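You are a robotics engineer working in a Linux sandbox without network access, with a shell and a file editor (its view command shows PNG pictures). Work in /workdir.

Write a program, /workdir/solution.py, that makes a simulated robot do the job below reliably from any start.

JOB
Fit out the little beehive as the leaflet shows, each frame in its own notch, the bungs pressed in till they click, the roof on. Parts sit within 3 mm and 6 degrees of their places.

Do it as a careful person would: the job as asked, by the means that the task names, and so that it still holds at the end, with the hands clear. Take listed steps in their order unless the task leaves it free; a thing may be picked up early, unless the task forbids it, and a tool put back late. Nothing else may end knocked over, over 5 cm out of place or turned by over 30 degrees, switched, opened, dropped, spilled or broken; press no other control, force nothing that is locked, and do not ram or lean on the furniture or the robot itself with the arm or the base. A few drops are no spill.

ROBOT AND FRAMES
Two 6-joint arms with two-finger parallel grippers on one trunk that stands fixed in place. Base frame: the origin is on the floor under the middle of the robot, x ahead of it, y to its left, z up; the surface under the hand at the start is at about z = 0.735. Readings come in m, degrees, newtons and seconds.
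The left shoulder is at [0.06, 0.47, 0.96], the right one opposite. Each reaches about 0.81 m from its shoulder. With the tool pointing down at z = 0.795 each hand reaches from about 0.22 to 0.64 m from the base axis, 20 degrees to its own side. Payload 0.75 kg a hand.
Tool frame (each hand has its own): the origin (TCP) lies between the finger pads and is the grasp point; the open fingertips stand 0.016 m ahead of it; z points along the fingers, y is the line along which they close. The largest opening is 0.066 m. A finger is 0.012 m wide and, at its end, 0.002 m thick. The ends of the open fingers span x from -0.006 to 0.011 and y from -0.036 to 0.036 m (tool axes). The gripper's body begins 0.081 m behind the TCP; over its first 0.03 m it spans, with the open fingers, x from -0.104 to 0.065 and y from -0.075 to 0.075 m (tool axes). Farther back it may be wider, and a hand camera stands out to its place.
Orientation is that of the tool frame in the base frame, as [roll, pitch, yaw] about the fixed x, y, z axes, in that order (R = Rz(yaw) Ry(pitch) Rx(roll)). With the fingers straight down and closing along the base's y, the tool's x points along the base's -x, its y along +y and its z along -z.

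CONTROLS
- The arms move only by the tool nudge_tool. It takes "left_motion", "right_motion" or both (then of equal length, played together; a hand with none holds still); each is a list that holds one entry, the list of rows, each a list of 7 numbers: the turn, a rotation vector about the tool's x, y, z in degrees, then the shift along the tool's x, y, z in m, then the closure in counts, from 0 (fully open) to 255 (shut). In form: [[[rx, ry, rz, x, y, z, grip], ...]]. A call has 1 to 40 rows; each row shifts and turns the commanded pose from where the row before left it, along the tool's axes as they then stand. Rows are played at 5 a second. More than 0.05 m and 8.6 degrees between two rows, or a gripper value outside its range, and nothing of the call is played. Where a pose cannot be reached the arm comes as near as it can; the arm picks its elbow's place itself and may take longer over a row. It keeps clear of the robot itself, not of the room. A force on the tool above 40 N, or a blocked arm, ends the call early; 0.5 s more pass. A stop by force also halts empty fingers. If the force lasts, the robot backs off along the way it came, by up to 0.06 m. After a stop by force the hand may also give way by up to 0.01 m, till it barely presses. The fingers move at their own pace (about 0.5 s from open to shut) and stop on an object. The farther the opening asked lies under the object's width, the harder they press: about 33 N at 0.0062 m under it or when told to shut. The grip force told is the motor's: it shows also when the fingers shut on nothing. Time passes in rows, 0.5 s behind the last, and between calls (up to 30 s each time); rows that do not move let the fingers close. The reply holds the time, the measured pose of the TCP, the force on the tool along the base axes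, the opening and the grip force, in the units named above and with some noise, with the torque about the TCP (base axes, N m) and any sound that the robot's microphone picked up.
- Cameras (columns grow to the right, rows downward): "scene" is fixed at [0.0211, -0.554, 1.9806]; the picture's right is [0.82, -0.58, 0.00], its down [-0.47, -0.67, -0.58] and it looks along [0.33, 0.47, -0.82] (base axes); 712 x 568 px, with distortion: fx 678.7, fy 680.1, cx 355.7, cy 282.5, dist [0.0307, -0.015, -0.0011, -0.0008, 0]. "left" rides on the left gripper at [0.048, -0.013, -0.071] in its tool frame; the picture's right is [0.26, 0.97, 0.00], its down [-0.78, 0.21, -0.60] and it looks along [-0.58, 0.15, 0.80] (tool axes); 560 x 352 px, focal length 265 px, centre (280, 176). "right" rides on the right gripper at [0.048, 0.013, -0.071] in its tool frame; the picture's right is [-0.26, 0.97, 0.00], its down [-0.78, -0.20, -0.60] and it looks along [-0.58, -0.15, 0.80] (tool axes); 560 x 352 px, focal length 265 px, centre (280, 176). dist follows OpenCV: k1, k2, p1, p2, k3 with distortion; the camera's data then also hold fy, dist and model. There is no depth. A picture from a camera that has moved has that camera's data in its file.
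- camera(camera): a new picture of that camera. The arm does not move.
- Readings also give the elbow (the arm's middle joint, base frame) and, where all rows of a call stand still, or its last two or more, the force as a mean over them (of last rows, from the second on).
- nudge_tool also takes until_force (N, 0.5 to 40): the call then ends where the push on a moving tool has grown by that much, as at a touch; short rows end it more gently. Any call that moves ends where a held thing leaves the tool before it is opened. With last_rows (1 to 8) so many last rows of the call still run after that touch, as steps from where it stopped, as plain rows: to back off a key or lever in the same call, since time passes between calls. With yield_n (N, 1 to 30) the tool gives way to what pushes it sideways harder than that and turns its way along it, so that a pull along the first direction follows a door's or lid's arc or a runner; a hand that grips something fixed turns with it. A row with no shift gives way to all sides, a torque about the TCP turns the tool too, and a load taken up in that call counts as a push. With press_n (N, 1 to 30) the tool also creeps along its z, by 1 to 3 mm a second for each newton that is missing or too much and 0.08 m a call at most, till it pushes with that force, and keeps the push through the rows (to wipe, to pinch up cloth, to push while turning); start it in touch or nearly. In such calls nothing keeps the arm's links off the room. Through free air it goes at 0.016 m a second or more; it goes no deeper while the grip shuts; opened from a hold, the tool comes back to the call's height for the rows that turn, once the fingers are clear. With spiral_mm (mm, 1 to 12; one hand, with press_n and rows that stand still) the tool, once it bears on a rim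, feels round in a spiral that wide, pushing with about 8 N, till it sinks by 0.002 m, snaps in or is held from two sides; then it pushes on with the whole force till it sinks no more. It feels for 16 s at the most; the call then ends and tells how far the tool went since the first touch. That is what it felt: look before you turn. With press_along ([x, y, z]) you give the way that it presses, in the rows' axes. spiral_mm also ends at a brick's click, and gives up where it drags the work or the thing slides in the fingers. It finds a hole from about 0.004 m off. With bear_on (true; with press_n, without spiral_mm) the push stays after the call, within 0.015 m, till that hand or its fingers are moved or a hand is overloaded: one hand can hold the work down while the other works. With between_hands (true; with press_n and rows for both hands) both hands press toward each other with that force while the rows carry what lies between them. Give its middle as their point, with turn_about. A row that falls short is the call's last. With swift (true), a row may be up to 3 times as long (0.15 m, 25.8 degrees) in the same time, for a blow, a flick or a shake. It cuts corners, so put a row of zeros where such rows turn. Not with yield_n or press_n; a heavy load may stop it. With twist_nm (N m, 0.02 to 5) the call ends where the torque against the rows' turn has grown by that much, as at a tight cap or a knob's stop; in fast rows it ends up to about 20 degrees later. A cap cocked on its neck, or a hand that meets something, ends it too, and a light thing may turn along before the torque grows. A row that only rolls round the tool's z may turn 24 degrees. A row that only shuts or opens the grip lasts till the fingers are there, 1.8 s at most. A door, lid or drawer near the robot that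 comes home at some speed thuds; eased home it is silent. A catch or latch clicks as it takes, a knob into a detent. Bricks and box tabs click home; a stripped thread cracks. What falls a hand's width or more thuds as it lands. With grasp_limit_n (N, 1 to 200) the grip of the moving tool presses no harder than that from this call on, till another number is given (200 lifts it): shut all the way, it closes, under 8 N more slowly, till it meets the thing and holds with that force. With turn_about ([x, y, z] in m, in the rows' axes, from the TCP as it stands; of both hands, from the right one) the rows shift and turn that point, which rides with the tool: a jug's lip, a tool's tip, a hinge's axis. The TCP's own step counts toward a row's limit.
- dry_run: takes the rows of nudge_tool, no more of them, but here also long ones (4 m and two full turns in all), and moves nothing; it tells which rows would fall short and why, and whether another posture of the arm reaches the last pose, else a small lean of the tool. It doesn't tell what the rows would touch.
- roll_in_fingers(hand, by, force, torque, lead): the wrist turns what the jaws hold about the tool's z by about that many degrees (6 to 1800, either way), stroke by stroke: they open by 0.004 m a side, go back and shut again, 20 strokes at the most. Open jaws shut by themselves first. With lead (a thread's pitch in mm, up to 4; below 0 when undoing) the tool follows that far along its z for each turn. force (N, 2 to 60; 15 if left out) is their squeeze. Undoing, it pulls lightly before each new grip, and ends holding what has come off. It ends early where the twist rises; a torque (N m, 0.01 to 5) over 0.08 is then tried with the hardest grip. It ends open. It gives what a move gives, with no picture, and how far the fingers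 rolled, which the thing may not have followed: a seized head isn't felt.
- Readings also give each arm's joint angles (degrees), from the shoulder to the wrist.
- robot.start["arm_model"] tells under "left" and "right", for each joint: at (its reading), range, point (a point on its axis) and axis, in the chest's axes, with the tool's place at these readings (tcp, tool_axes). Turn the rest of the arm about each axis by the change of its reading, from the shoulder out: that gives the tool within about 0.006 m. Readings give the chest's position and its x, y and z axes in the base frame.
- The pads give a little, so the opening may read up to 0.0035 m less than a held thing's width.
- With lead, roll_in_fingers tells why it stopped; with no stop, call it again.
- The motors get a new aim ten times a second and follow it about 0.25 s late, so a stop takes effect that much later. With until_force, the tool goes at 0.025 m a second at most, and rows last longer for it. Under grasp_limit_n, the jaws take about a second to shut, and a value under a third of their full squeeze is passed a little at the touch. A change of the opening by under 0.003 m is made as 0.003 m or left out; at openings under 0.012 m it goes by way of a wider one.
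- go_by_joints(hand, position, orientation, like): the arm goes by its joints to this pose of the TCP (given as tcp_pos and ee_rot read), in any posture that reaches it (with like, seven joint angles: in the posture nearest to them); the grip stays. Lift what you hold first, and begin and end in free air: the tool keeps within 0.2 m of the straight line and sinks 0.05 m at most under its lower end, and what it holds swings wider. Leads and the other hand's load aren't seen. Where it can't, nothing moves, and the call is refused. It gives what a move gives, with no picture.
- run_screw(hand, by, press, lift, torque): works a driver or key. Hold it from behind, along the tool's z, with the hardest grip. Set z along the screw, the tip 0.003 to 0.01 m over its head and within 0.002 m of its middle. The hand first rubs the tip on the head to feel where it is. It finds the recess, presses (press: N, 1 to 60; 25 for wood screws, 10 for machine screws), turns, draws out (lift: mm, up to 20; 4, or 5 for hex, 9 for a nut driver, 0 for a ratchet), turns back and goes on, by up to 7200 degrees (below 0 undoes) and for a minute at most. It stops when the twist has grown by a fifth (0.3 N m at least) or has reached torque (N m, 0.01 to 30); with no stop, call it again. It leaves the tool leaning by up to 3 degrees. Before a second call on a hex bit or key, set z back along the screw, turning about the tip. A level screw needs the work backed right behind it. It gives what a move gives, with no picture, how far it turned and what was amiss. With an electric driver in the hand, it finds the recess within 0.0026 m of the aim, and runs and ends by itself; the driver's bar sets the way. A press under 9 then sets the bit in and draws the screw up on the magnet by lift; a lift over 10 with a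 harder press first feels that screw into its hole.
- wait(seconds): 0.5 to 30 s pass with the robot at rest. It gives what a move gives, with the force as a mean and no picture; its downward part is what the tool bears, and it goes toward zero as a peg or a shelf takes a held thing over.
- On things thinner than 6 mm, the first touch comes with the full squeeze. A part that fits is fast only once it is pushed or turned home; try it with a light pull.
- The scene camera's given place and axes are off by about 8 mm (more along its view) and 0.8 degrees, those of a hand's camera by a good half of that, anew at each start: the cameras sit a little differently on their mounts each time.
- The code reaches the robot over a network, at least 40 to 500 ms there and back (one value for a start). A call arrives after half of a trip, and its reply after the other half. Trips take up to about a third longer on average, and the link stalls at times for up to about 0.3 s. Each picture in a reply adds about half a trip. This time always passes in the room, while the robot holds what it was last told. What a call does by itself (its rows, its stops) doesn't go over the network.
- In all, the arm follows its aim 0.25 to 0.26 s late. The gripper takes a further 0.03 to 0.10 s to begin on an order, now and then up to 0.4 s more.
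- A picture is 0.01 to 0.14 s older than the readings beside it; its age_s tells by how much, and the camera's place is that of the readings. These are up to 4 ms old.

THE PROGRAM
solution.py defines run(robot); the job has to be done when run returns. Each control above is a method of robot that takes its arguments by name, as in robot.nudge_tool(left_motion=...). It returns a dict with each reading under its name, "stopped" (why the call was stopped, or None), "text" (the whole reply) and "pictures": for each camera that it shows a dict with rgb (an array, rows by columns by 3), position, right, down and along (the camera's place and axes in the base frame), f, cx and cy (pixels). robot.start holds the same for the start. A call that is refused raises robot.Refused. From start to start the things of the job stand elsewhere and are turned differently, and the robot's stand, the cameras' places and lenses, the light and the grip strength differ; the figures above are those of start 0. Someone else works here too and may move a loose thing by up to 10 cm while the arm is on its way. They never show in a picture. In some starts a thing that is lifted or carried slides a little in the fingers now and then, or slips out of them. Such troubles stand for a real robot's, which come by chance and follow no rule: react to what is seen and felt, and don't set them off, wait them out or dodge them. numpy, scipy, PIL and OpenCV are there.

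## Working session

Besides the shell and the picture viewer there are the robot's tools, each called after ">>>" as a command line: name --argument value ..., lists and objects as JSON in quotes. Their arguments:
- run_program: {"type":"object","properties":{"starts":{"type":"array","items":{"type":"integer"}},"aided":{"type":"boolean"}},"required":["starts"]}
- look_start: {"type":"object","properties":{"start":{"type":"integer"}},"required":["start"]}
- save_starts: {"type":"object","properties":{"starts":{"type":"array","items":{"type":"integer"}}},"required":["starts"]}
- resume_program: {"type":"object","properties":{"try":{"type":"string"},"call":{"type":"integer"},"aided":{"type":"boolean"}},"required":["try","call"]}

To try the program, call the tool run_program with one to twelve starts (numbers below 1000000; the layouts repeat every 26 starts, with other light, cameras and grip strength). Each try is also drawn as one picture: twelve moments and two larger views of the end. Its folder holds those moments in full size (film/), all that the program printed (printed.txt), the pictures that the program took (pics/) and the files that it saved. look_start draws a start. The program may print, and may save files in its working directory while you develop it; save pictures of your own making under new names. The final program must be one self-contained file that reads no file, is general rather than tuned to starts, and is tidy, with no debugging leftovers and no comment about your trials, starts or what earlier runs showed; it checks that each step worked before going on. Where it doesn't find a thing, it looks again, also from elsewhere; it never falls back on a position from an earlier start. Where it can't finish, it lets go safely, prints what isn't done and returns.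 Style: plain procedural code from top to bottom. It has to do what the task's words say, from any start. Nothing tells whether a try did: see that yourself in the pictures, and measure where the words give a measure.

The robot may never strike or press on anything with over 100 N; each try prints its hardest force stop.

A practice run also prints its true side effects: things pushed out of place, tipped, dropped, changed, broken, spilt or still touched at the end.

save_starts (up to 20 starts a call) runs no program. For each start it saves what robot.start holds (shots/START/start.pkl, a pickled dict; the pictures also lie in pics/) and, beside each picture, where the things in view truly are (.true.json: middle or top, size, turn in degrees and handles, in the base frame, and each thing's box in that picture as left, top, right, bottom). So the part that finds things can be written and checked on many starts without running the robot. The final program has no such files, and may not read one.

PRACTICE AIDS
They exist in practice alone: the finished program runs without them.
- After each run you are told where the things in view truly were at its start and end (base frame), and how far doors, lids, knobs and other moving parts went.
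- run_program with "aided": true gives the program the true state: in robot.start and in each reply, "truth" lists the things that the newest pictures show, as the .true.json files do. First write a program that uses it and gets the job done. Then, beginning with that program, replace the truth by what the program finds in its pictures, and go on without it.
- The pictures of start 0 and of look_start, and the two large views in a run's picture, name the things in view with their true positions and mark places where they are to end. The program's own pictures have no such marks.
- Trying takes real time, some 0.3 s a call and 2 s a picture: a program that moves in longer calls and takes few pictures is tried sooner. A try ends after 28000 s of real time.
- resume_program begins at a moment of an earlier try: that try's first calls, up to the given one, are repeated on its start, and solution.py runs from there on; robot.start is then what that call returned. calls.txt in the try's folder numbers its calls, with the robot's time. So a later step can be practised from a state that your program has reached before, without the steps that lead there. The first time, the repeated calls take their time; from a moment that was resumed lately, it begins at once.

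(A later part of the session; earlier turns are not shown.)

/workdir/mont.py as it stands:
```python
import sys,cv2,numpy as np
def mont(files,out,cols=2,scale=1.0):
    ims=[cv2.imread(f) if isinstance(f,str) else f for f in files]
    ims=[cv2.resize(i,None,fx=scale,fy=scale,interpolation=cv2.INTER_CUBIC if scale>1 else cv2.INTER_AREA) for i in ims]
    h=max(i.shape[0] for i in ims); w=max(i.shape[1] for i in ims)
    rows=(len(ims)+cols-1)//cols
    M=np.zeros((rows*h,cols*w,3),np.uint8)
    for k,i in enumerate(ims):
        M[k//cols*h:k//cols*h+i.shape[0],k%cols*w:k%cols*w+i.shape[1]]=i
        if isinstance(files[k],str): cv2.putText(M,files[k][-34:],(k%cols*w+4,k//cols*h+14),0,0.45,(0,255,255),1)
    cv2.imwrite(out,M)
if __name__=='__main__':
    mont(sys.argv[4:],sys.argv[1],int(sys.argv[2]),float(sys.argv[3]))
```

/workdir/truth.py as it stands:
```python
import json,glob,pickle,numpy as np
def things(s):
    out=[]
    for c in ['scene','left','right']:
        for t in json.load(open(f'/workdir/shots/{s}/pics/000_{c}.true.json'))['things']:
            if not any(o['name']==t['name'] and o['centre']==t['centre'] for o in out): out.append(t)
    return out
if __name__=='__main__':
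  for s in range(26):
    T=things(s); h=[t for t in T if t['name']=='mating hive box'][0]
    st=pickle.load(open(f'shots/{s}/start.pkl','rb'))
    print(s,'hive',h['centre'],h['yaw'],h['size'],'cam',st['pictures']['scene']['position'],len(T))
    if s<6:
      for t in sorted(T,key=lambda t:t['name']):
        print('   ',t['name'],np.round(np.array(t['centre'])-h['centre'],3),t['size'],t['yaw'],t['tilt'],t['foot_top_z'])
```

```bash
cd /workdir; python3 mont.py v/a.png 4 0.75 shots/{12,13,14,15,16,17,18,19,20,21,22,23,24,25}/pics/000_scene.png; python3 - <<'E'
from truth import *
for n in ['entrance block','landing board','frame feeder','queen excluder','feed hole bung','crown board','hive roof','brood frame']:
    print(n)
    for s in range(26):
        T=things(s); h=[t for t in T if t['name']=='mating hive box'][0]
        r=[(t['centre'],int(t['yaw']),t['tilt']) for t in T if t['name']==n]
        if n in('queen excluder','brood frame','frame feeder') and r and abs(r[0][1]+90)<2: continue
        print('  ',s,*r)
E
```

```text
entrance block
   0 ([0.443, -0.337, 0.747], -48, 100)
   1 ([0.49, -0.32, 0.766], -90, 0)
   2 ([0.47, -0.387, 0.766], -91, 0)
   3 ([0.49, -0.42, 0.766], -90, 0)
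   4 ([0.493, -0.389, 0.766], 33, 0)
   5 ([0.47, -0.43, 0.763], 121, 17)
   6 ([0.35, -0.158, 0.745], 159, 97)
   7 ([0.294, -0.192, 0.757], -15, 0)
   8 ([0.475, -0.464, 0.741], 1, 90)
   9 ([0.479, -0.379, 0.766], -90, 0)
   10 ([0.502, -0.413, 0.766], -108, 0)
   11 ([0.418, -0.143, 0.766], -10, 0)
   12 ([0.478, -0.426, 0.763], 90, 17)
   13 ([0.376, -0.204, 0.766], 172, 0)
   14 ([0.299, -0.027, 0.757], -168, 0)
   15 ([0.478, -0.358, 0.766], -91, 0)
   16 ([0.49, -0.37, 0.766], -90, 0)
   17 ([0.483, -0.395, 0.766], 171, 0)
   18 ([0.485, -0.354, 0.766], -168, 0)
   19 ([0.292, -0.131, 0.757], -61, 0)
   20 ([0.478, -0.482, 0.763], 76, 17)
   21 ([0.461, -0.369, 0.766], -28, 0)
   22 ([0.483, -0.439, 0.763], 82, 16)
   23 ([0.478, -0.401, 0.766], 143, 0)
   24 ([0.5, -0.298, 0.766], 113, 0)
   25 ([0.474, -0.384, 0.766], 75, 0)
landing board
   0 ([0.383, -0.294, 0.754], -90, 0)
   1 ([0.42, -0.31, 0.754], -90, 0)
   2 ([0.336, -0.392, 0.751], -173, 8)
   3 ([0.42, -0.472, 0.754], 135, 0)
   4 ([0.254, -0.394, 0.745], 72, 0)
   5 ([0.311, -0.374, 0.745], 106, 0)
   6 ([0.457, -0.417, 0.754], -85, 0)
   7 ([0.43, -0.49, 0.752], 99, 9)
   8 ([0.351, -0.377, 0.75], -51, 8)
   9 ([0.37, -0.424, 0.754], 155, 0)
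   10 ([0.419, -0.314, 0.754], 81, 0)
   11 ([0.433, -0.43, 0.753], -101, 11)
   12 ([0.32, -0.396, 0.745], -36, 0)
   13 ([0.398, -0.509, 0.753], 43, 11)
   14 ([0.428, -0.247, 0.754], -13, 0)
   15 ([0.392, -0.42, 0.753], -66, 10)
   16 ([0.42, -0.36, 0.754], -90, 0)
   17 ([0.42, -0.36, 0.754], -90, 0)
   18 ([0.391, -0.389, 0.754], 137, 0)
   19 ([0.421, -0.33, 0.754], 165, 0)
   20 ([0.407, -0.362, 0.754], -12, 0)
   21 ([0.376, -0.382, 0.752], -1, 23)
   22 ([0.346, -0.408, 0.745], -89, 0)
   23 ([0.34, -0.528, 0.745], -80, 0)
   24 ([0.408, -0.421, 0.754], -122, 0)
   25 ([0.311, -0.399, 0.745], 176, 0)
frame feeder
   5 ([0.459, -0.245, 0.786], 85, 0)
   6 ([0.316, -0.418, 0.777], -28, 0)
   10 ([0.229, -0.349, 0.777], -129, 0)
   11 ([0.433, -0.219, 0.786], -86, 0)
   18 ([0.407, -0.236, 0.786], -73, 0)
queen excluder
feed hole bung
   0 ([0.497, -0.242, 0.755], -135, 0) ([0.421, -0.201, 0.755], -90, 0)
   1 ([0.485, -0.25, 0.755], -90, 0) ([0.425, -0.25, 0.755], -90, 0)
   2 ([0.32, -0.117, 0.746], 165, 0) ([0.44, -0.322, 0.755], -113, 0)
   3 ([0.496, -0.362, 0.755], -2, 0) ([0.296, -0.459, 0.746], -33, 0)
   4 ([0.483, -0.335, 0.755], -135, 0) ([0.425, -0.3, 0.755], -90, 0)
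   5 ([0.485, -0.3, 0.755], -90, 0) ([0.423, -0.333, 0.755], -172, 0)
   6 ([0.461, -0.209, 0.755], -62, 0) ([0.452, -0.306, 0.755], 127, 0)
   7 ([0.485, -0.35, 0.755], -90, 0) ([0.425, -0.35, 0.755], -90, 0)
   8 ([0.485, -0.3, 0.755], -90, 0) ([0.442, -0.345, 0.755], -84, 0)
   9 ([0.474, -0.309, 0.755], -90, 0) ([0.414, -0.309, 0.755], -90, 0)
   10 ([0.503, -0.216, 0.755], -41, 0) ([0.387, -0.413, 0.755], -141, 0)
   11 ([0.498, -0.314, 0.755], -55, 0) ([0.295, -0.408, 0.746], 128, 0)
   12 ([0.485, -0.3, 0.755], -90, 0) ([0.425, -0.3, 0.755], -90, 0)
   13 ([0.46, -0.401, 0.755], 44, 0) ([0.408, -0.402, 0.755], -66, 0)
   14 ([0.476, -0.385, 0.747], 104, 7) ([0.32, -0.347, 0.746], 45, 0)
   15 ([0.474, -0.288, 0.755], -91, 0) ([0.407, -0.329, 0.755], 62, 0)
   16 ([0.485, -0.3, 0.755], -90, 0) ([0.36, -0.407, 0.746], 166, 0)
   17 ([0.36, -0.104, 0.749], -105, 91) ([0.3, -0.394, 0.746], 129, 0)
   18 ([0.485, -0.3, 0.755], -90, 0) ([0.425, -0.3, 0.755], -90, 0)
   19 ([0.496, -0.315, 0.755], -179, 0) ([0.333, -0.376, 0.746], 136, 0)
   20 ([0.297, -0.147, 0.746], -99, 0) ([0.321, -0.434, 0.746], 21, 0)
   21 ([0.485, -0.25, 0.755], -90, 0) ([0.413, -0.294, 0.755], 58, 0)
   22 ([0.357, -0.134, 0.746], -177, 0) ([0.425, -0.3, 0.755], -90, 0)
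   23 ([0.4, -0.211, 0.755], -81, 0) ([0.425, -0.4, 0.755], -90, 0)
   24 ([0.359, -0.135, 0.746], -57, 0) ([0.42, -0.285, 0.755], -117, 0)
   25 ([0.485, -0.3, 0.755], -90, 0) ([0.425, -0.3, 0.755], -90, 0)
crown board
   0 ([0.419, 0.438, 0.759], 44, 0)
   1 ([0.403, 0.314, 0.756], -15, 2)
   2 ([0.397, 0.31, 0.759], -50, 0)
   3 ([0.467, 0.26, 0.759], -90, 0)
   4 ([0.459, 0.414, 0.756], -101, 2)
   5 ([0.435, 0.357, 0.759], 97, 0)
   6 ([0.415, 0.335, 0.756], -26, 2)
   7 ([0.425, 0.26, 0.756], -172, 2)
   8 ([0.418, 0.309, 0.759], 108, 0)
   9 ([0.398, 0.269, 0.756], -5, 2)
   10 ([0.416, 0.273, 0.756], 18, 2)
   11 ([0.414, 0.308, 0.759], 63, 0)
   12 ([0.399, 0.372, 0.756], -38, 3)
   13 ([0.435, 0.231, 0.759], 97, 0)
   14 ([0.432, 0.402, 0.759], 59, 0)
   15 ([0.474, 0.316, 0.759], 89, 0)
   16 ([0.419, 0.294, 0.757], -38, 3)
   17 ([0.416, 0.31, 0.756], -1, 2)
   18 ([0.425, 0.34, 0.759], -60, 0)
   19 ([0.418, 0.289, 0.759], 43, 0)
   20 ([0.463, 0.346, 0.757], 95, 2)
   21 ([0.402, 0.386, 0.756], 145, 3)
   22 ([0.416, 0.314, 0.759], 97, 0)
   23 ([0.413, 0.288, 0.756], 35, 2)
   24 ([0.441, 0.403, 0.757], -103, 2)
   25 ([0.412, 0.368, 0.757], -78, 1)
hive roof
   0 ([0.619, -0.182, 0.773], -90, 0)
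   1 ([0.673, -0.271, 0.773], 2, 0)
   2 ([0.604, -0.3, 0.773], -91, 0)
   3 ([0.703, -0.379, 0.773], -6, 0)
   4 ([0.623, -0.282, 0.773], -90, 0)
   5 ([0.617, -0.35, 0.773], 90, 0)
   6 ([0.666, -0.373, 0.772], -88, 3)
   7 ([0.708, -0.374, 0.773], -170, 0)
   8 ([0.623, -0.282, 0.773], -90, 0)
   9 ([0.613, -0.292, 0.773], -90, 0)
   10 ([0.623, -0.282, 0.773], -90, 0)
   11 ([0.623, -0.282, 0.773], -90, 0)
   12 ([0.62, -0.363, 0.773], 85, 0)
   13 ([0.606, -0.36, 0.773], -91, 0)
   14 ([0.623, -0.232, 0.773], -90, 0)
   15 ([0.6, -0.389, 0.773], -92, 0)
   16 ([0.623, -0.282, 0.773], -90, 0)
   17 ([0.623, -0.282, 0.773], -90, 0)
   18 ([0.675, -0.358, 0.773], 178, 3)
   19 ([0.646, -0.366, 0.773], -77, 0)
   20 ([0.623, -0.332, 0.773], -90, 0)
   21 ([0.623, -0.232, 0.773], -90, 0)
   22 ([0.623, -0.282, 0.773], -90, 0)
   23 ([0.623, -0.382, 0.773], -90, 0)
   24 ([0.617, -0.331, 0.773], 90, 0)
   25 ([0.684, -0.295, 0.773], -2, 0)
brood frame
   5
```

View /workdir/v/a.png

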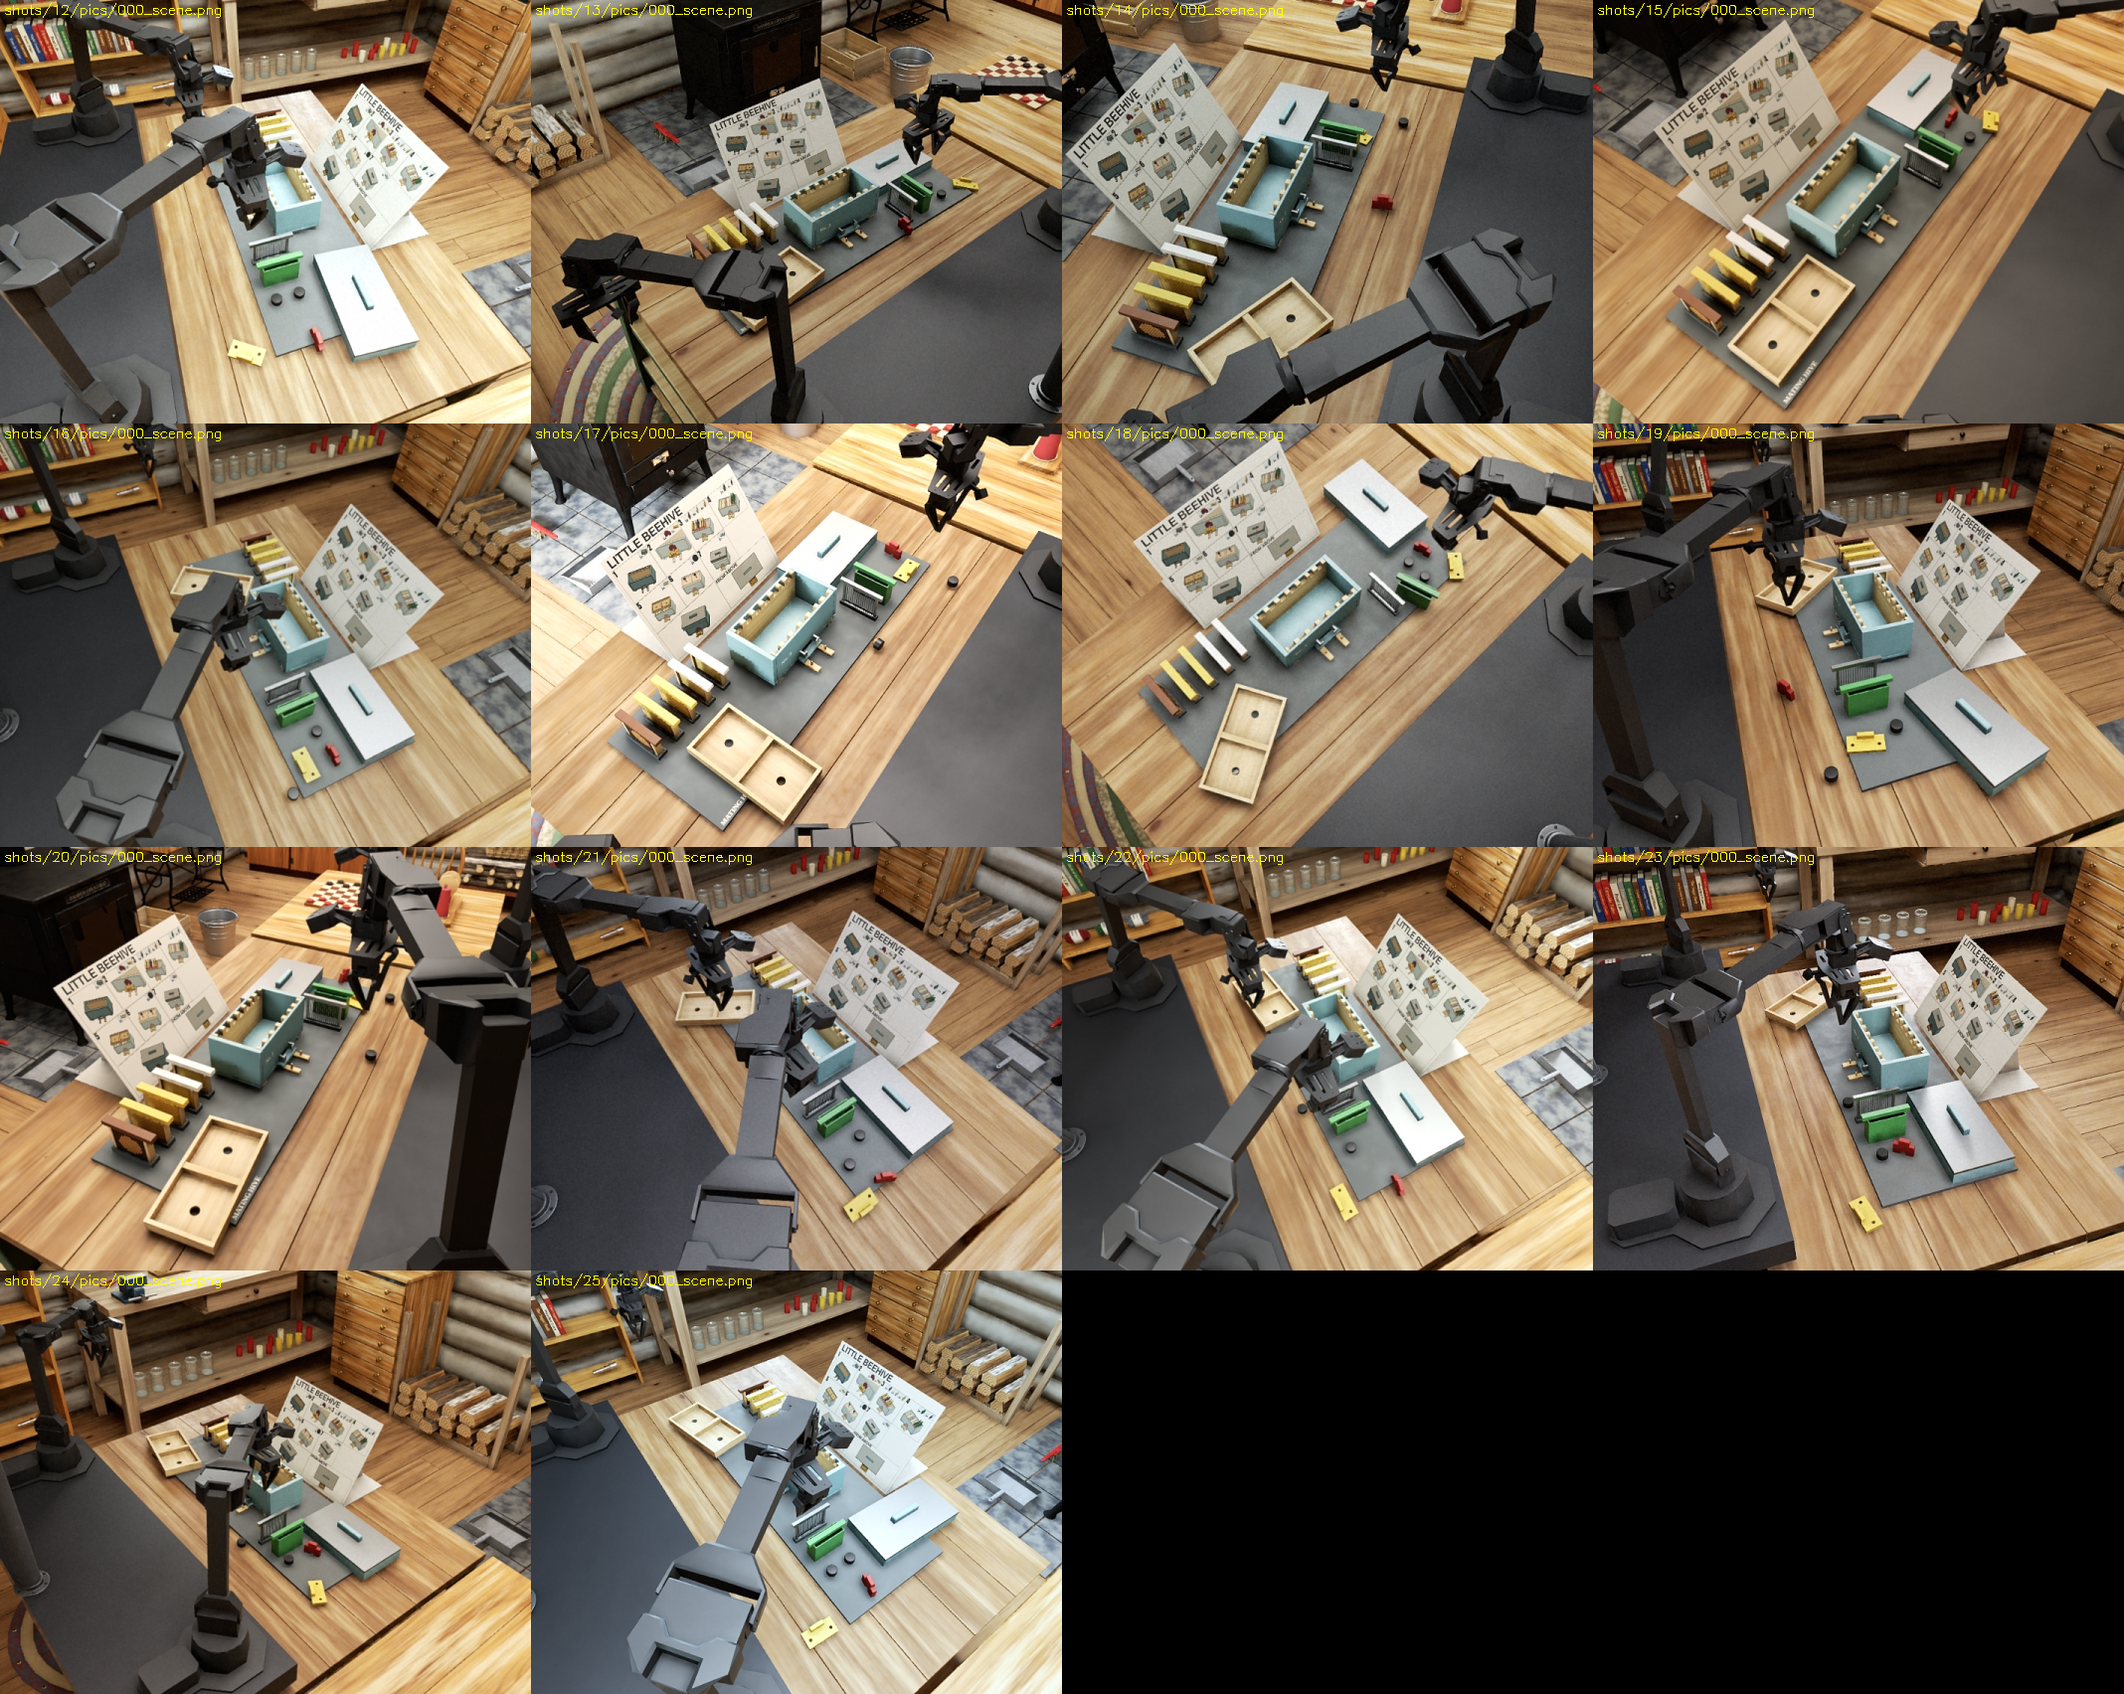

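```bash
cd /workdir; cat > solution.py <<'E'
import numpy as np, pickle, time
from scipy.spatial.transform import Rotation as Ro
def Rz(a): return Ro.from_euler('z',a,degrees=True).as_matrix()
def Ry(a): return Ro.from_euler('y',a,degrees=True).as_matrix()
def Rx(a): return Ro.from_euler('x',a,degrees=True).as_matrix()
DOWN=np.diag([-1.,1,-1])
def rpy(R): return Ro.from_matrix(R).as_euler('xyz',degrees=True).tolist()
def run(robot):
    T=robot.start['truth']
    print(type(T), T if not isinstance(T,list) else T[0])
    hy=0.015
    log=[]
    def go(h,p,R):
        try:
            r=robot.go_by_joints(hand=h,position=list(map(float,p)),orientation=rpy(R))
            print('go',h,np.round(p,3),np.round(rpy(R),1),'->',r[h+'_tcp_pos'],r[h+'_ee_rot'],r[h+'_joint angles'],r['t'],r['stopped'])
            r=robot.camera(camera=h)
            log.append(r)
        except robot.Refused as e: print('refused',e)
    for y in (0.13,0.0,-0.11):
        for (x,z,pit) in ((0.64,1.02,-25),(0.65,0.94,-25)):
            go('left',[x,hy+y,z],Rz(-9)@Ry(pit)@DOWN)
    go('left',[0.55,hy,1.0],Rz(-9)@Ry(-25)@DOWN)
    go('left',[0.50,hy,0.95],DOWN)
    go('left',[0.40,hy,0.90],DOWN)
    go('left',[0.38,hy,0.82],Ry(-15)@DOWN)
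    r=robot.nudge_tool(left_motion=[[[0,0,0,0,0,-0.02,0]]])
    print(r['text']); print(r.keys()); print(r['pictures'].keys())
    print(log[-1]['text'])
    pickle.dump(log,open('log.pkl','wb'))
E
```

```text
(no output)
```

>>> run_program --starts '[18]' --aided true

```text
start 18: the program ran to its end; ended at 8 s after 13 calls; force stops 0; side effects: none; picture: runs/004_start18/film.png
truly, at the start (base frame, m): mating hive box middle [0.526, 0.015, 0.802], turned -90.0 degrees; honey frame middle [0.633, 0.358, 0.785], turned -90.0 degrees; foundation frame middle [0.633, 0.202, 0.785], turned -90.0 degrees; brood frame middle [0.633, 0.41, 0.785], turned -90.0 degrees; foundation frame middle [0.633, 0.254, 0.785], turned -90.0 degrees; honey frame middle [0.633, 0.306, 0.785], turned -90.0 degrees; queen excluder middle [0.455, -0.17, 0.787], turned -90.0 degrees; frame feeder middle [0.407, -0.236, 0.786], turned -73.0 degrees; landing board middle [0.391, -0.389, 0.754], turned 137.0 degrees; entrance block middle [0.485, -0.354, 0.766], turned -168.0 degrees; crown board middle [0.425, 0.34, 0.759], turned -60.0 degrees; hive roof middle [0.675, -0.358, 0.773], turned 178.0 degrees; feed hole bung middle [0.485, -0.3, 0.755], turned -90.0 degrees; feed hole bung middle [0.425, -0.3, 0.755], turned -90.0 degrees
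truly, at the end (base frame, m): mating hive box middle [0.526, 0.015, 0.802], turned -90.0 degrees; honey frame middle [0.633, 0.358, 0.785], turned -90.0 degrees; foundation frame middle [0.633, 0.202, 0.785], turned -90.0 degrees; brood frame middle [0.633, 0.41, 0.785], turned -90.0 degrees; foundation frame middle [0.633, 0.254, 0.785], turned -90.0 degrees; honey frame middle [0.633, 0.306, 0.785], turned -90.0 degrees; queen excluder middle [0.455, -0.17, 0.787], turned -90.0 degrees; frame feeder middle [0.407, -0.236, 0.786], turned -73.0 degrees; landing board middle [0.391, -0.389, 0.754], turned 137.0 degrees; entrance block middle [0.485, -0.354, 0.766], turned -168.0 degrees; crown board middle [0.425, 0.34, 0.759], turned -60.0 degrees; hive roof middle [0.675, -0.358, 0.773], turned 178.0 degrees; feed hole bung middle [0.485, -0.3, 0.755], turned -90.0 degrees; feed hole bung middle [0.425, -0.3, 0.755], turned -90.0 degrees; hive parts board middle [0.545, 0.015, 0.745], turned -90.0 degrees; beehive leaflet middle [0.821, 0.018, 0.868], turned -90.0 degrees
<class 'list'> {'name': 'mating hive box', 'centre': [0.526, 0.015, 0.802], 'size': [0.254, 0.19, 0.117], 'yaw': -90.0, 'tilt': 0, 'foot_top_z': [0.744, 0.861]}
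refused it found no way there; nothing moved
refused it found no way there; nothing moved
refused it found no way there; nothing moved
refused it found no way there; nothing moved
refused it found no way there; nothing moved
refused it found no way there; nothing moved
refused it found no way there; nothing moved
refused it found no way there; nothing moved
go left [0.4   0.015 0.9  ] [180.   0. 180.] -> [0.3992, 0.0174, 0.8923] [179.1, -0.6, 180.0] [53.1, 50.5, 0.0, 41.9, 0.0, 88.7, 53.0] 4.5 None
go left [0.38  0.015 0.82 ] [180.  15. 180.] -> [0.3759, 0.0226, 0.7923] [177.2, 13.2, 179.5] [59.4, 47.6, 0.0, 68.5, -14.7, 60.3, 66.0] 6.4 None
t: 7.7
left_tcp_pos: [0.3735, 0.0217, 0.812]
left_ee_rot: [177.6, 13.7, 179.5]
left_wrist_force: [5.7, -9.6, -4.3]
left_torque: [-0.17, -0.13, -0.11]
left_grip_width: 0.066
left_grip_force: 0.1
left_joint angles: [59.7, 45.2, 0.0, 69.0, -14.7, 61.7, 66.0]
left_elbow: [0.189, 0.2498, 1.1289]
right_tcp_pos: [0.3838, -0.2584, 1.0732]
right_ee_rot: [-179.6, -0.5, -179.9]
right_wrist_force: [-0.6, -1.9, -0.2]
right_torque: [0.08, 0.0, 0.0]
right_grip_width: 0.066
right_grip_force: 0.0
right_joint angles: [33.2, 5.9, 0.0, 80.2, 0.0, 94.6, 33.0]
right_elbow: [0.135, -0.4209, 1.2521]
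left joints allow a turn about the tool's z of: [240.0, -110.0]
chest position: [-0.0, -0.0, 0.9601]
chest axes: [[1.0, 0.0, 0.0], [0.0, 1.0, 0.0], [0.0, 0.0, 1.0]]
dict_keys(['stopped', 'text', 't', 'left_tcp_pos', 'left_ee_rot', 'left_wrist_force', 'left_torque', 'left_grip_width', 'left_grip_force', 'left_joint angles', 'left_elbow', 'right_tcp_pos', 'right_ee_rot', 'right_wrist_force', 'right_torque', 'right_grip_width', 'right_grip_force', 'right_joint angles', 'right_elbow', "left joints allow a turn about the tool's z of", 'chest position', 'chest axes', 'truth', 'pictures'])
dict_keys([])
taken
```

```bash
cd /workdir; ls runs/004_start18 runs/004_start18/pics; cat runs/004_start18/calls.txt; python3 - <<'E'
import pickle,numpy as np
for s in (0,1,2,9,13):
    st=pickle.load(open(f'shots/{s}/start.pkl','rb'))
    for h in ('left','right'):
        m=st['arm_model'][h]; P=np.array(m['point'])
        print(s,h,m['at'],P[1],[round(np.linalg.norm(P[a]-P[b]),4) for a,b in ((1,3),(3,5),(5,6))],np.linalg.norm(P[5]-m['tcp']), st['chest position'])
    print({k:(st['pictures'][k]['f'],st['pictures'][k]['cx'],st['pictures'][k]['cy'],st['pictures'][k].get('dist')) for k in st['pictures']})
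E
python3 mont.py v/a.png 1 2 runs/004_start18/pics/*left.png
```

```text
runs/004_start18:
calls.txt
film
film.png
log.pkl
pics
printed.txt
solution.py

runs/004_start18/pics:
000_left.json
000_left.png
000_right.json
000_right.png
000_scene.json
000_scene.png
010_left.json
010_left.png
013_left.json
013_left.png
1 4.5 s go_by_joints
2 4.8 s camera
3 6.4 s go_by_joints
4 6.7 s camera
5 7.7 s nudge_tool
0 left [51.7, 16.1, 0.01, 70.75, 0.01, 94.0, 51.65] [0.06 0.47 0.  ] [np.float64(0.3058), np.float64(0.3), np.float64(0.1047)] 0.19972253252950706 [0.0001, -0.0, 0.96]
0 right [51.92, 17.02, 0.0, 78.94, 0.04, 84.88, 51.84] [ 0.06 -0.47  0.  ] [np.float64(0.3058), np.float64(0.3), np.float64(0.1048)] 0.19982021919715734 [0.0001, -0.0, 0.96]
{'scene': (678.7, 355.7, 282.5, array([ 0.0307, -0.015 , -0.0011, -0.0008,  0.    ])), 'right': (265.2, 280.0, 176.0, None), 'left': (265.2, 280.0, 176.0, None)}
1 left [-41.02, 3.55, 0.01, 99.28, 0.01, 79.48, -40.99] [0.06 0.47 0.  ] [np.float64(0.3058), np.float64(0.2999), np.float64(0.1048)] 0.1997575029879979 [0.0001, 0.0, 0.9601]
1 right [50.54, 9.62, 0.01, 78.31, 0.02, 92.76, 50.45] [ 0.06 -0.47  0.  ] [np.float64(0.3058), np.float64(0.3), np.float64(0.1047)] 0.19971374514539555 [0.0001, 0.0, 0.9601]
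{'scene': (755.3, 355.7, 282.5, array([ 0.0307, -0.015 , -0.0011, -0.0008,  0.    ])), 'right': (265.2, 280.0, 176.0, None), 'left': (265.2, 280.0, 176.0, None)}
2 left [53.84, 27.13, 0.01, 54.85, 0.02, 98.88, 53.78] [0.06 0.47 0.  ] [np.float64(0.3058), np.float64(0.3001), np.float64(0.1048)] 0.19972165631197833 [0.0, -0.0001, 0.9599]
2 right [50.74, 10.68, 0.0, 76.96, 0.07, 93.04, 50.68] [ 0.06 -0.47  0.  ] [np.float64(0.3059), np.float64(0.3), np.float64(0.1047)] 0.19971364500203784 [0.0, -0.0001, 0.9599]
{'scene': (592.6, 355.7, 282.5, array([ 0.0307, -0.015 , -0.0011, -0.0008,  0.    ])), 'right': (265.2, 280.0, 176.0, None), 'left': (265.2, 280.0, 176.0, None)}
9 left [-34.48, 2.52, 0.01, 85.98, 0.0, 93.6, -34.45] [0.06 0.47 0.  ] [np.float64(0.3059), np.float64(0.2999), np.float64(0.1048)] 0.19972926675878025 [0.0001, -0.0001, 0.9599]
9 right [32.83, 12.49, 0.0, 85.36, -0.01, 82.95, 32.69] [ 0.06 -0.47  0.  ] [np.float64(0.3058), np.float64(0.3), np.float64(0.1048)] 0.19981774195501262 [0.0001, -0.0001, 0.9599]
{'scene': (656.5, 355.7, 282.5, array([ 0.0307, -0.015 , -0.0011, -0.0008,  0.    ])), 'right': (265.2, 280.0, 176.0, None), 'left': (265.2, 280.0, 176.0, None)}
13 left [-30.66, 2.86, 0.01, 96.3, -0.18, 82.9, -30.67] [0.06 0.47 0.  ] [np.float64(0.3059), np.float64(0.3), np.float64(0.1048)] 0.19972663818329292 [0.0, 0.0, 0.96]
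13 right [40.52, 7.31, 0.01, 87.55, -0.02, 85.93, 40.5] [ 0.06 -0.47  0.  ] [np.float64(0.3059), np.float64(0.3), np.float64(0.1047)] 0.19971905267149653 [0.0, 0.0, 0.96]
{'scene': (755.3, 355.7, 282.5, array([ 0.0307, -0.015 , -0.0011, -0.0008,  0.    ])), 'right': (265.2, 280.0, 176.0, None), 'left': (265.2, 280.0, 176.0, None)}
```

View /workdir/v/a.png

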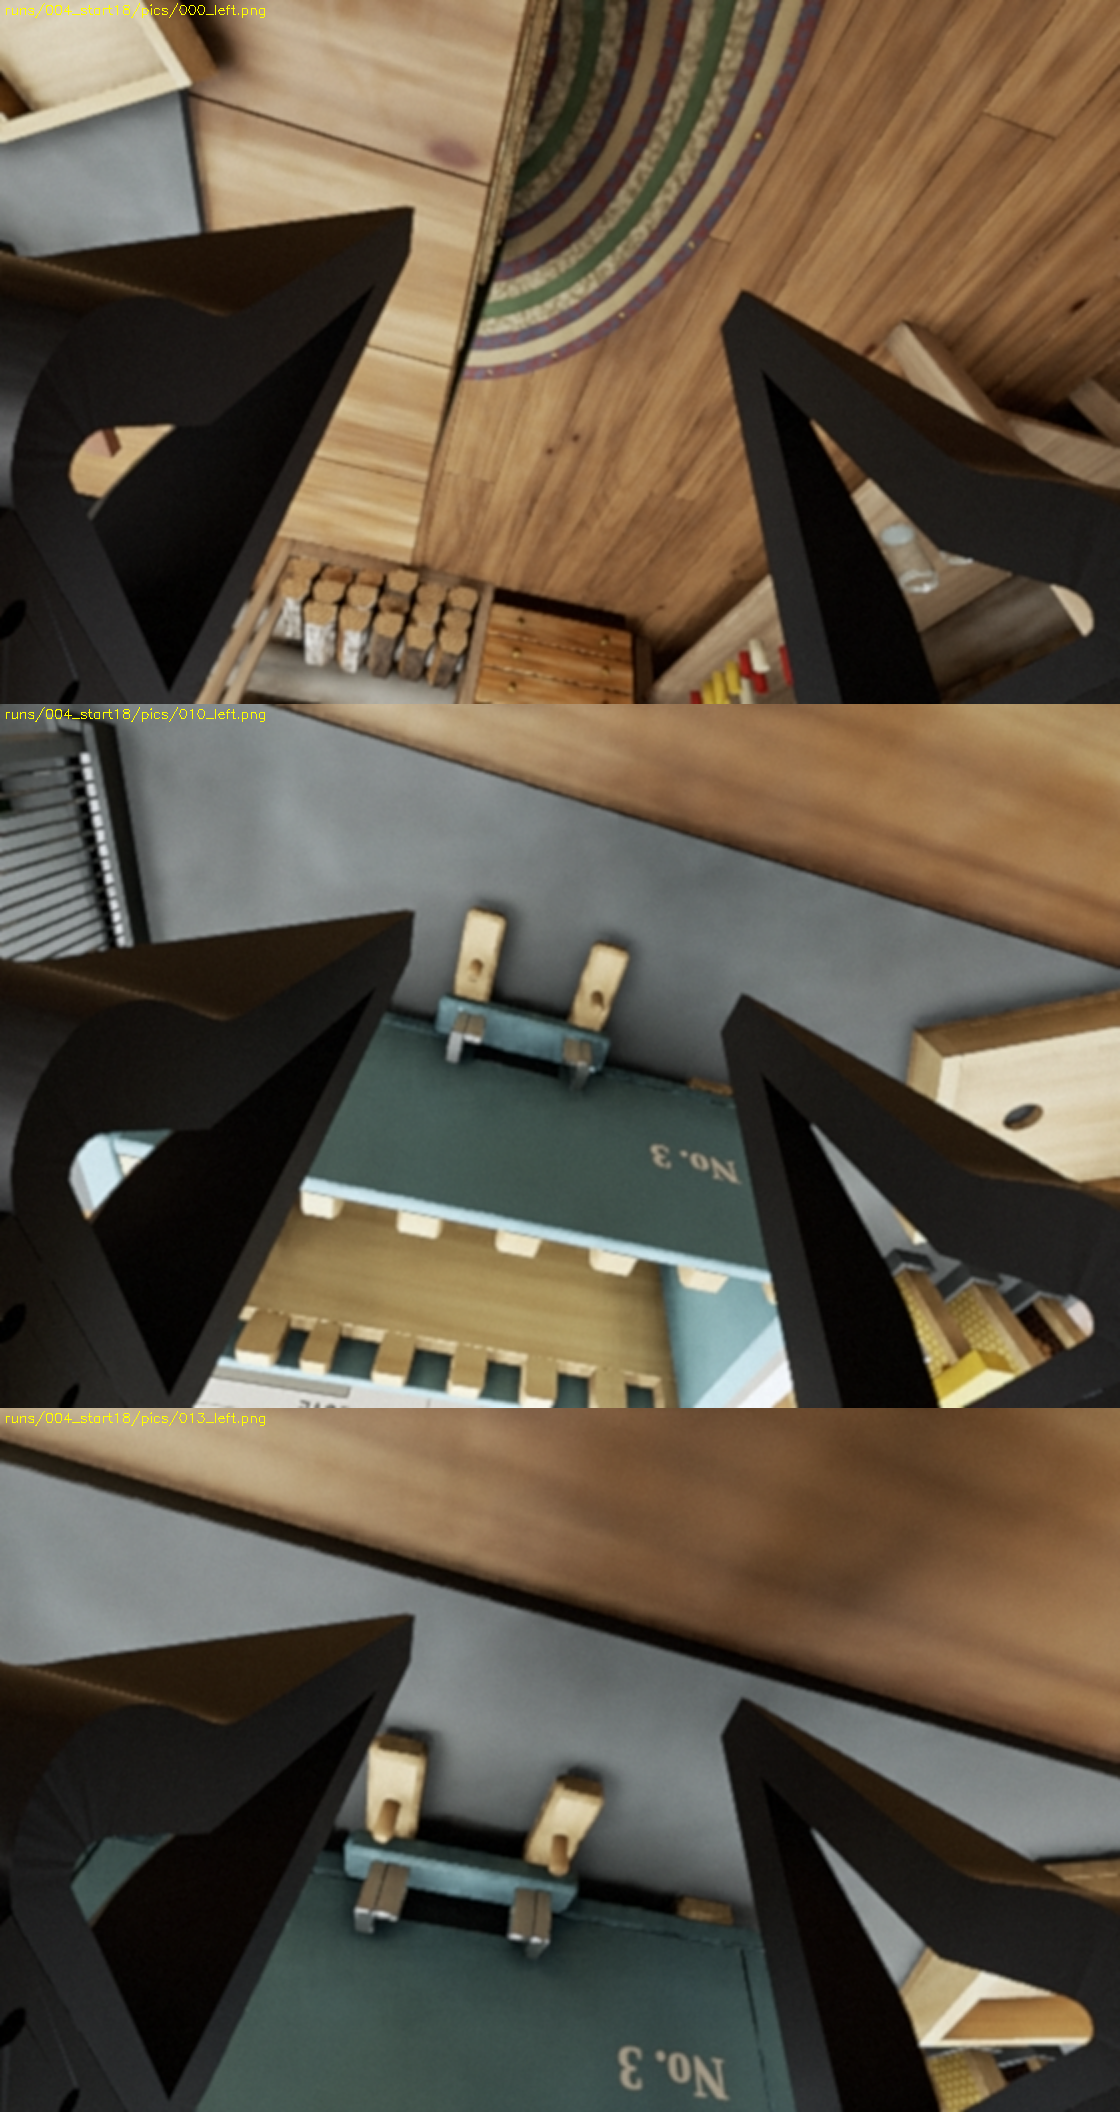

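```bash
cd /workdir; cat > kin.py <<'E'
import numpy as np
from scipy.spatial.transform import Rotation as Ro
def Rz(a):
    c,s=np.cos(np.radians(a)),np.sin(np.radians(a)); return np.array([[c,-s,0],[s,c,0],[0,0,1.]])
def Ry(a):
    c,s=np.cos(np.radians(a)),np.sin(np.radians(a)); return np.array([[c,0,s],[0,1.,0],[-s,0,c]])
def Rx(a):
    c,s=np.cos(np.radians(a)),np.sin(np.radians(a)); return np.array([[1.,0,0],[0,c,-s],[0,s,c]])
DOWN=np.diag([-1.,1,-1])
def rpy(R): return Ro.from_matrix(R).as_euler('xyz',degrees=True).tolist()
def from_rpy(e): return Ro.from_euler('xyz',e,degrees=True).as_matrix()
SH={'left':np.array([0.06,0.47,0.96]),'right':np.array([0.06,-0.47,0.96])}
SG={'left':-1,'right':1}
LO=np.array([-175,-104,2,-175,-105,-175.]); HI=np.array([175,70,178,175,126,175.])
def fk(h,q):
    q=list(q)
    if len(q)==7: del q[2]
    s=SG[h]; A=Rz(s*q[0])@Ry(q[1]); e=SH[h]+A@[0.06,0,0.2999]
    B=A@Ry(q[2]); w=e+B@[0,0,0.3]
    R=B@Rz(s*q[3])@Ry(q[4])@Rz(s*q[5])
    return w+R@[0,0,0.19973],R
def ik(h,p,R,flip=False):
    s=SG[h]; w=np.array(p)-0.19973*R[:,2]-SH[h]
    a=np.degrees(np.arctan2(w[1],w[0])); r=np.hypot(w[0],w[1]); d=np.linalg.norm(w)
    l1,l2=0.30584,0.3
    if d>l1+l2: return None
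    g=np.degrees(np.arccos((d*d-l1*l1-l2*l2)/(2*l1*l2)))
    b=np.degrees(np.arccos((d*d+l1*l1-l2*l2)/(2*l1*d)))
    q2=np.degrees(np.arctan2(r,w[2]))-b-11.31; q4=g+11.31
    M=(Rz(a)@Ry(q2+q4)).T@R
    q6=np.degrees(np.arccos(np.clip(M[2,2],-1,1))); q5=np.degrees(np.arctan2(M[1,2],M[0,2])); q7=np.degrees(np.arctan2(M[2,1],-M[2,0]))
    if flip: q6=-q6; q5=(q5+360)%360-180; q7=(q7+360)%360-180
    return np.array([s*a,q2,q4,s*q5,q6,s*q7])
def ok(q,m=0): return q is not None and (q>=LO+m).all() and (q<=HI-m).all()
CAMP={'left':np.array([0.048,-0.013,-0.071]),'right':np.array([0.048,0.013,-0.071])}
if __name__=='__main__':
    import pickle
    for s in (0,1,2):
        st=pickle.load(open(f'shots/{s}/start.pkl','rb'))
        for h in SH:
            p,R=fk(h,st['arm_model'][h]['at']); print(p-st[h+'_tcp_pos'],rpy(R),st[h+'_ee_rot'],ik(h,p,R))
            c=st['pictures'][h]; print(R.T@(c['position']-p),(R.T@np.array([c['right'],c['down'],c['along']]).T).T.round(4).tolist())
E
python3 kin.py
```

```text
[ 6.23212311e-05 -2.80537538e-04 -2.24175369e-04] [179.33957639305532, -0.5352129997719743, 179.9524610730927] [179.3, -0.5, -180.0] [5.17000000e+01 1.61039509e+01 7.07453585e+01 1.00000084e-02
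 9.40006906e+01 5.16500001e+01]
[ 0.04831009 -0.01334689 -0.0705345 ] [[0.2566, 0.9665, 0.0001], [-0.7751, 0.2059, -0.5973], [-0.5774, 0.1531, 0.802]]
[ 0.00013863  0.00050792 -0.00015588] [-179.36407881137256, -0.550274235567674, -179.92691550905306] [-179.4, -0.5, -180.0] [5.19200000e+01 1.70238465e+01 7.89355104e+01 3.99999598e-02
 8.48806430e+01 5.18400005e+01]
[ 0.04869856  0.01137468 -0.07022199] [[-0.2568, 0.9664, -0.0003], [-0.7749, -0.2061, -0.5974], [-0.5775, -0.1532, 0.8019]]
[ 3.34156824e-04  1.62841922e-04 -7.60461391e-05] [-178.47697936536096, -1.7370419626762437, -179.99106590200768] [-178.5, -1.7, -179.9] [-4.10200000e+01  3.55362717e+00  9.92757778e+01  9.99998072e-03
  7.94805950e+01 -4.09899999e+01]
[ 0.04840866 -0.01373696 -0.07060109] [[0.2558, 0.9668, 0.0004], [-0.7753, 0.2053, -0.5972], [-0.5775, 0.1525, 0.802]]
[ 0.00020257  0.0001232  -0.00022341] [-179.48067848481236, -0.45476379831374325, -179.91121822524843] [-179.5, -0.4, 180.0] [5.05400000e+01 9.62385408e+00 7.83054999e+01 2.00000109e-02
 9.27606460e+01 5.04500002e+01]
[ 0.04844442  0.01151205 -0.07054836] [[-0.2578, 0.9661, -0.0003], [-0.7748, -0.2068, -0.5974], [-0.5772, -0.1538, 0.802]]
[ 5.70555091e-05 -1.89885113e-04 -3.09268067e-04] [179.31787546217, -0.5241282751497653, 179.94018100747618] [179.3, -0.5, -180.0] [5.38400000e+01 2.71342203e+01 5.48449164e+01 2.00000471e-02
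 9.88808632e+01 5.37800003e+01]
[ 0.0481909  -0.01321742 -0.07083377] [[0.2556, 0.9667, 0.0013], [-0.7752, 0.2058, -0.5973], [-0.5777, 0.1516, 0.802]]
[ 0.00018741  0.00029216 -0.00027677] [-179.51824813405673, -0.4849842797815593, -179.9387414259671] [-179.5, -0.4, 180.0] [5.07400000e+01 1.06838705e+01 7.69554768e+01 7.00000424e-02
 9.30406527e+01 5.06800008e+01]
[ 0.0486718   0.01156716 -0.07046706] [[-0.2579, 0.9662, 0.0009], [-0.7746, -0.2061, -0.5979], [-0.5775, -0.155, 0.8016]]
```

```bash
cd /workdir; cat > explore_head.py <<'E'
import pickle, time
CAMR={'left':np.array([[0.2561,0.9666,0.0],[-0.7752,0.2056,-0.5973],[-0.5775,0.1528,0.802]]).T,'right':np.array([[-0.2561,0.9666,0.0],[-0.7752,-0.2056,-0.5973],[-0.5775,-0.1528,0.802]]).T}
def look_pose(h,cam,tgt,px=(280,95),roll=None):
    cam=np.array(cam,float); d=np.array(tgt)-cam; d/=np.linalg.norm(d)
    u=CAMR[h]@np.array([(px[0]-280)/265,(px[1]-176)/265,1]); u/=np.linalg.norm(u)
    R0=Ro.align_vectors([d],[u])[0].as_matrix()
    best=None
    for a in range(-180,180,5):
        R=Ro.from_rotvec(d*np.radians(a)).as_matrix()@R0
        p=cam-R@CAMP[h]; q=ik(h,p,R)
        if ok(q,2) and q[2]>20 and q[4]>12:
            c=R[0,0]+R[2,0]*0.5 if roll is None else -R[:,0]@roll
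            if best is None or c<best[0]: best=(c,p,R,q)
    return best
LOG=[]
def go(robot,h,p,R,pic=True):
    try:
        q=ik(h,p,R); like=list(map(float,np.insert(q,2,0)))
        r=robot.go_by_joints(hand=h,position=list(map(float,p)),orientation=rpy(R),like=like)
        print('go',h,np.round(p,3),np.round(rpy(R),1),'->',r[h+'_tcp_pos'],r[h+'_ee_rot'],r[h+'_joint angles'],np.round(q,1),r['t'],r['stopped'])
        if pic:
            robot.wait(seconds=0.5)
            r=robot.camera(camera=h); LOG.append(r)
            print('   then',r[h+'_tcp_pos'],r[h+'_ee_rot'])
    except robot.Refused as e: print('refused',e)
def look(robot,h,cam,tgt,**k):
    b=look_pose(h,cam,tgt,**k)
    if b is None: print('no pose',h,cam,tgt); return
    go(robot,h,b[1],b[2])
E
sed '/^if __name__/,$d' kin.py > k0.py
cat k0.py explore_head.py > solution.py; cat >> solution.py <<'E'
def run(robot):
    hy=0.015
    for t in robot.start['truth']:
        if 'leaf' in t['name']: print(t)
    for h,s in (('left',1),('right',-1)):
        go(robot,h,[0.45,s*0.25,1.05],DOWN,False)
        for y,ty in ((0.16,0.14),(0.08,0.05)):
            for (x,z,tx,tz) in ((0.66,1.05,0.80,0.95),(0.65,0.98,0.765,0.87),(0.64,0.94,0.73,0.79)):
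                look(robot,h,[x,hy+s*y,z],[tx,hy+s*ty,tz])
        look(robot,h,[0.55,hy+s*0.05,1.05],[0.77,hy,0.88])
        go(robot,h,[0.35,s*0.35,1.05],DOWN,False)
    for r in LOG:
      for t in r['truth']:
        if 'leaf' in t['name']: print(t); break
    pickle.dump(LOG,open('log.pkl','wb'))
E
python3 - <<'E'
from solution import *
hy=.015
for h,s in (('left',1),('right',-1)):
  for y,ty in ((0.16,0.14),(0.08,0.05)):
    for (x,z,tx,tz) in ((0.66,1.05,0.80,0.95),(0.65,0.98,0.765,0.87),(0.64,0.94,0.73,0.79)):
        b=look_pose(h,[x,hy+s*y,z],[tx,hy+s*ty,tz]); print(b and (b[1].round(3),np.round(rpy(b[2])),b[3].round()))
E
```

```text
(array([0.734, 0.187, 1.007]), array([-130.,   13., -133.]), array([20., 56., 23., 12., 50., 58.]))
(array([0.72 , 0.184, 0.929]), array([-140.,   12., -141.]), array([20., 61., 25., 14., 55., 51.]))
(array([0.691, 0.187, 0.871]), array([-147.,   -3., -134.]), array([20., 63., 29., 18., 60., 61.]))
(array([0.728, 0.103, 0.997]), array([-118.,  -11., -118.]), array([27., 59., 26., 10., 33., 90.]))
(array([0.713, 0.102, 0.921]), array([-128.,   -6., -125.]), array([27., 64., 24., 16., 41., 77.]))
(array([0.684, 0.103, 0.866]), array([-141.,  -16., -119.]), array([27., 66., 26., 18., 50., 86.]))
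(array([ 0.732, -0.158,  1.004]), array([125.,   6., 127.]), array([23., 56., 26., 11., 44., 69.]))
(array([ 0.717, -0.156,  0.926]), array([135.,   6., 134.]), array([23., 60., 28., 14., 48., 61.]))
(array([ 0.689, -0.157,  0.87 ]), array([145.,  -6., 130.]), array([22., 66., 24., 17., 60., 69.]))
(array([ 0.724, -0.071,  0.992]), array([116., -23., 110.]), array([ 31.,  62.,  24.,  -1.,  28., 116.]))
(array([ 0.709, -0.072,  0.917]), array([125., -16., 116.]), array([30., 64., 27., 11., 33., 97.]))
(array([ 0.679, -0.073,  0.863]), array([140., -24., 106.]), array([ 30.,  65.,  30.,  13.,  41., 106.]))
```

```bash
cd /workdir; sed -i 's/(0.64,0.94,0.73,0.79)/(0.64,0.97,0.735,0.80)/; s/(0.66,1.05,0.80,0.95),(0.65,0.98,0.765,0.87)/(0.67,1.06,0.81,0.96),(0.66,1.0,0.775,0.88)/' solution.py
```

```text
(no output)
```

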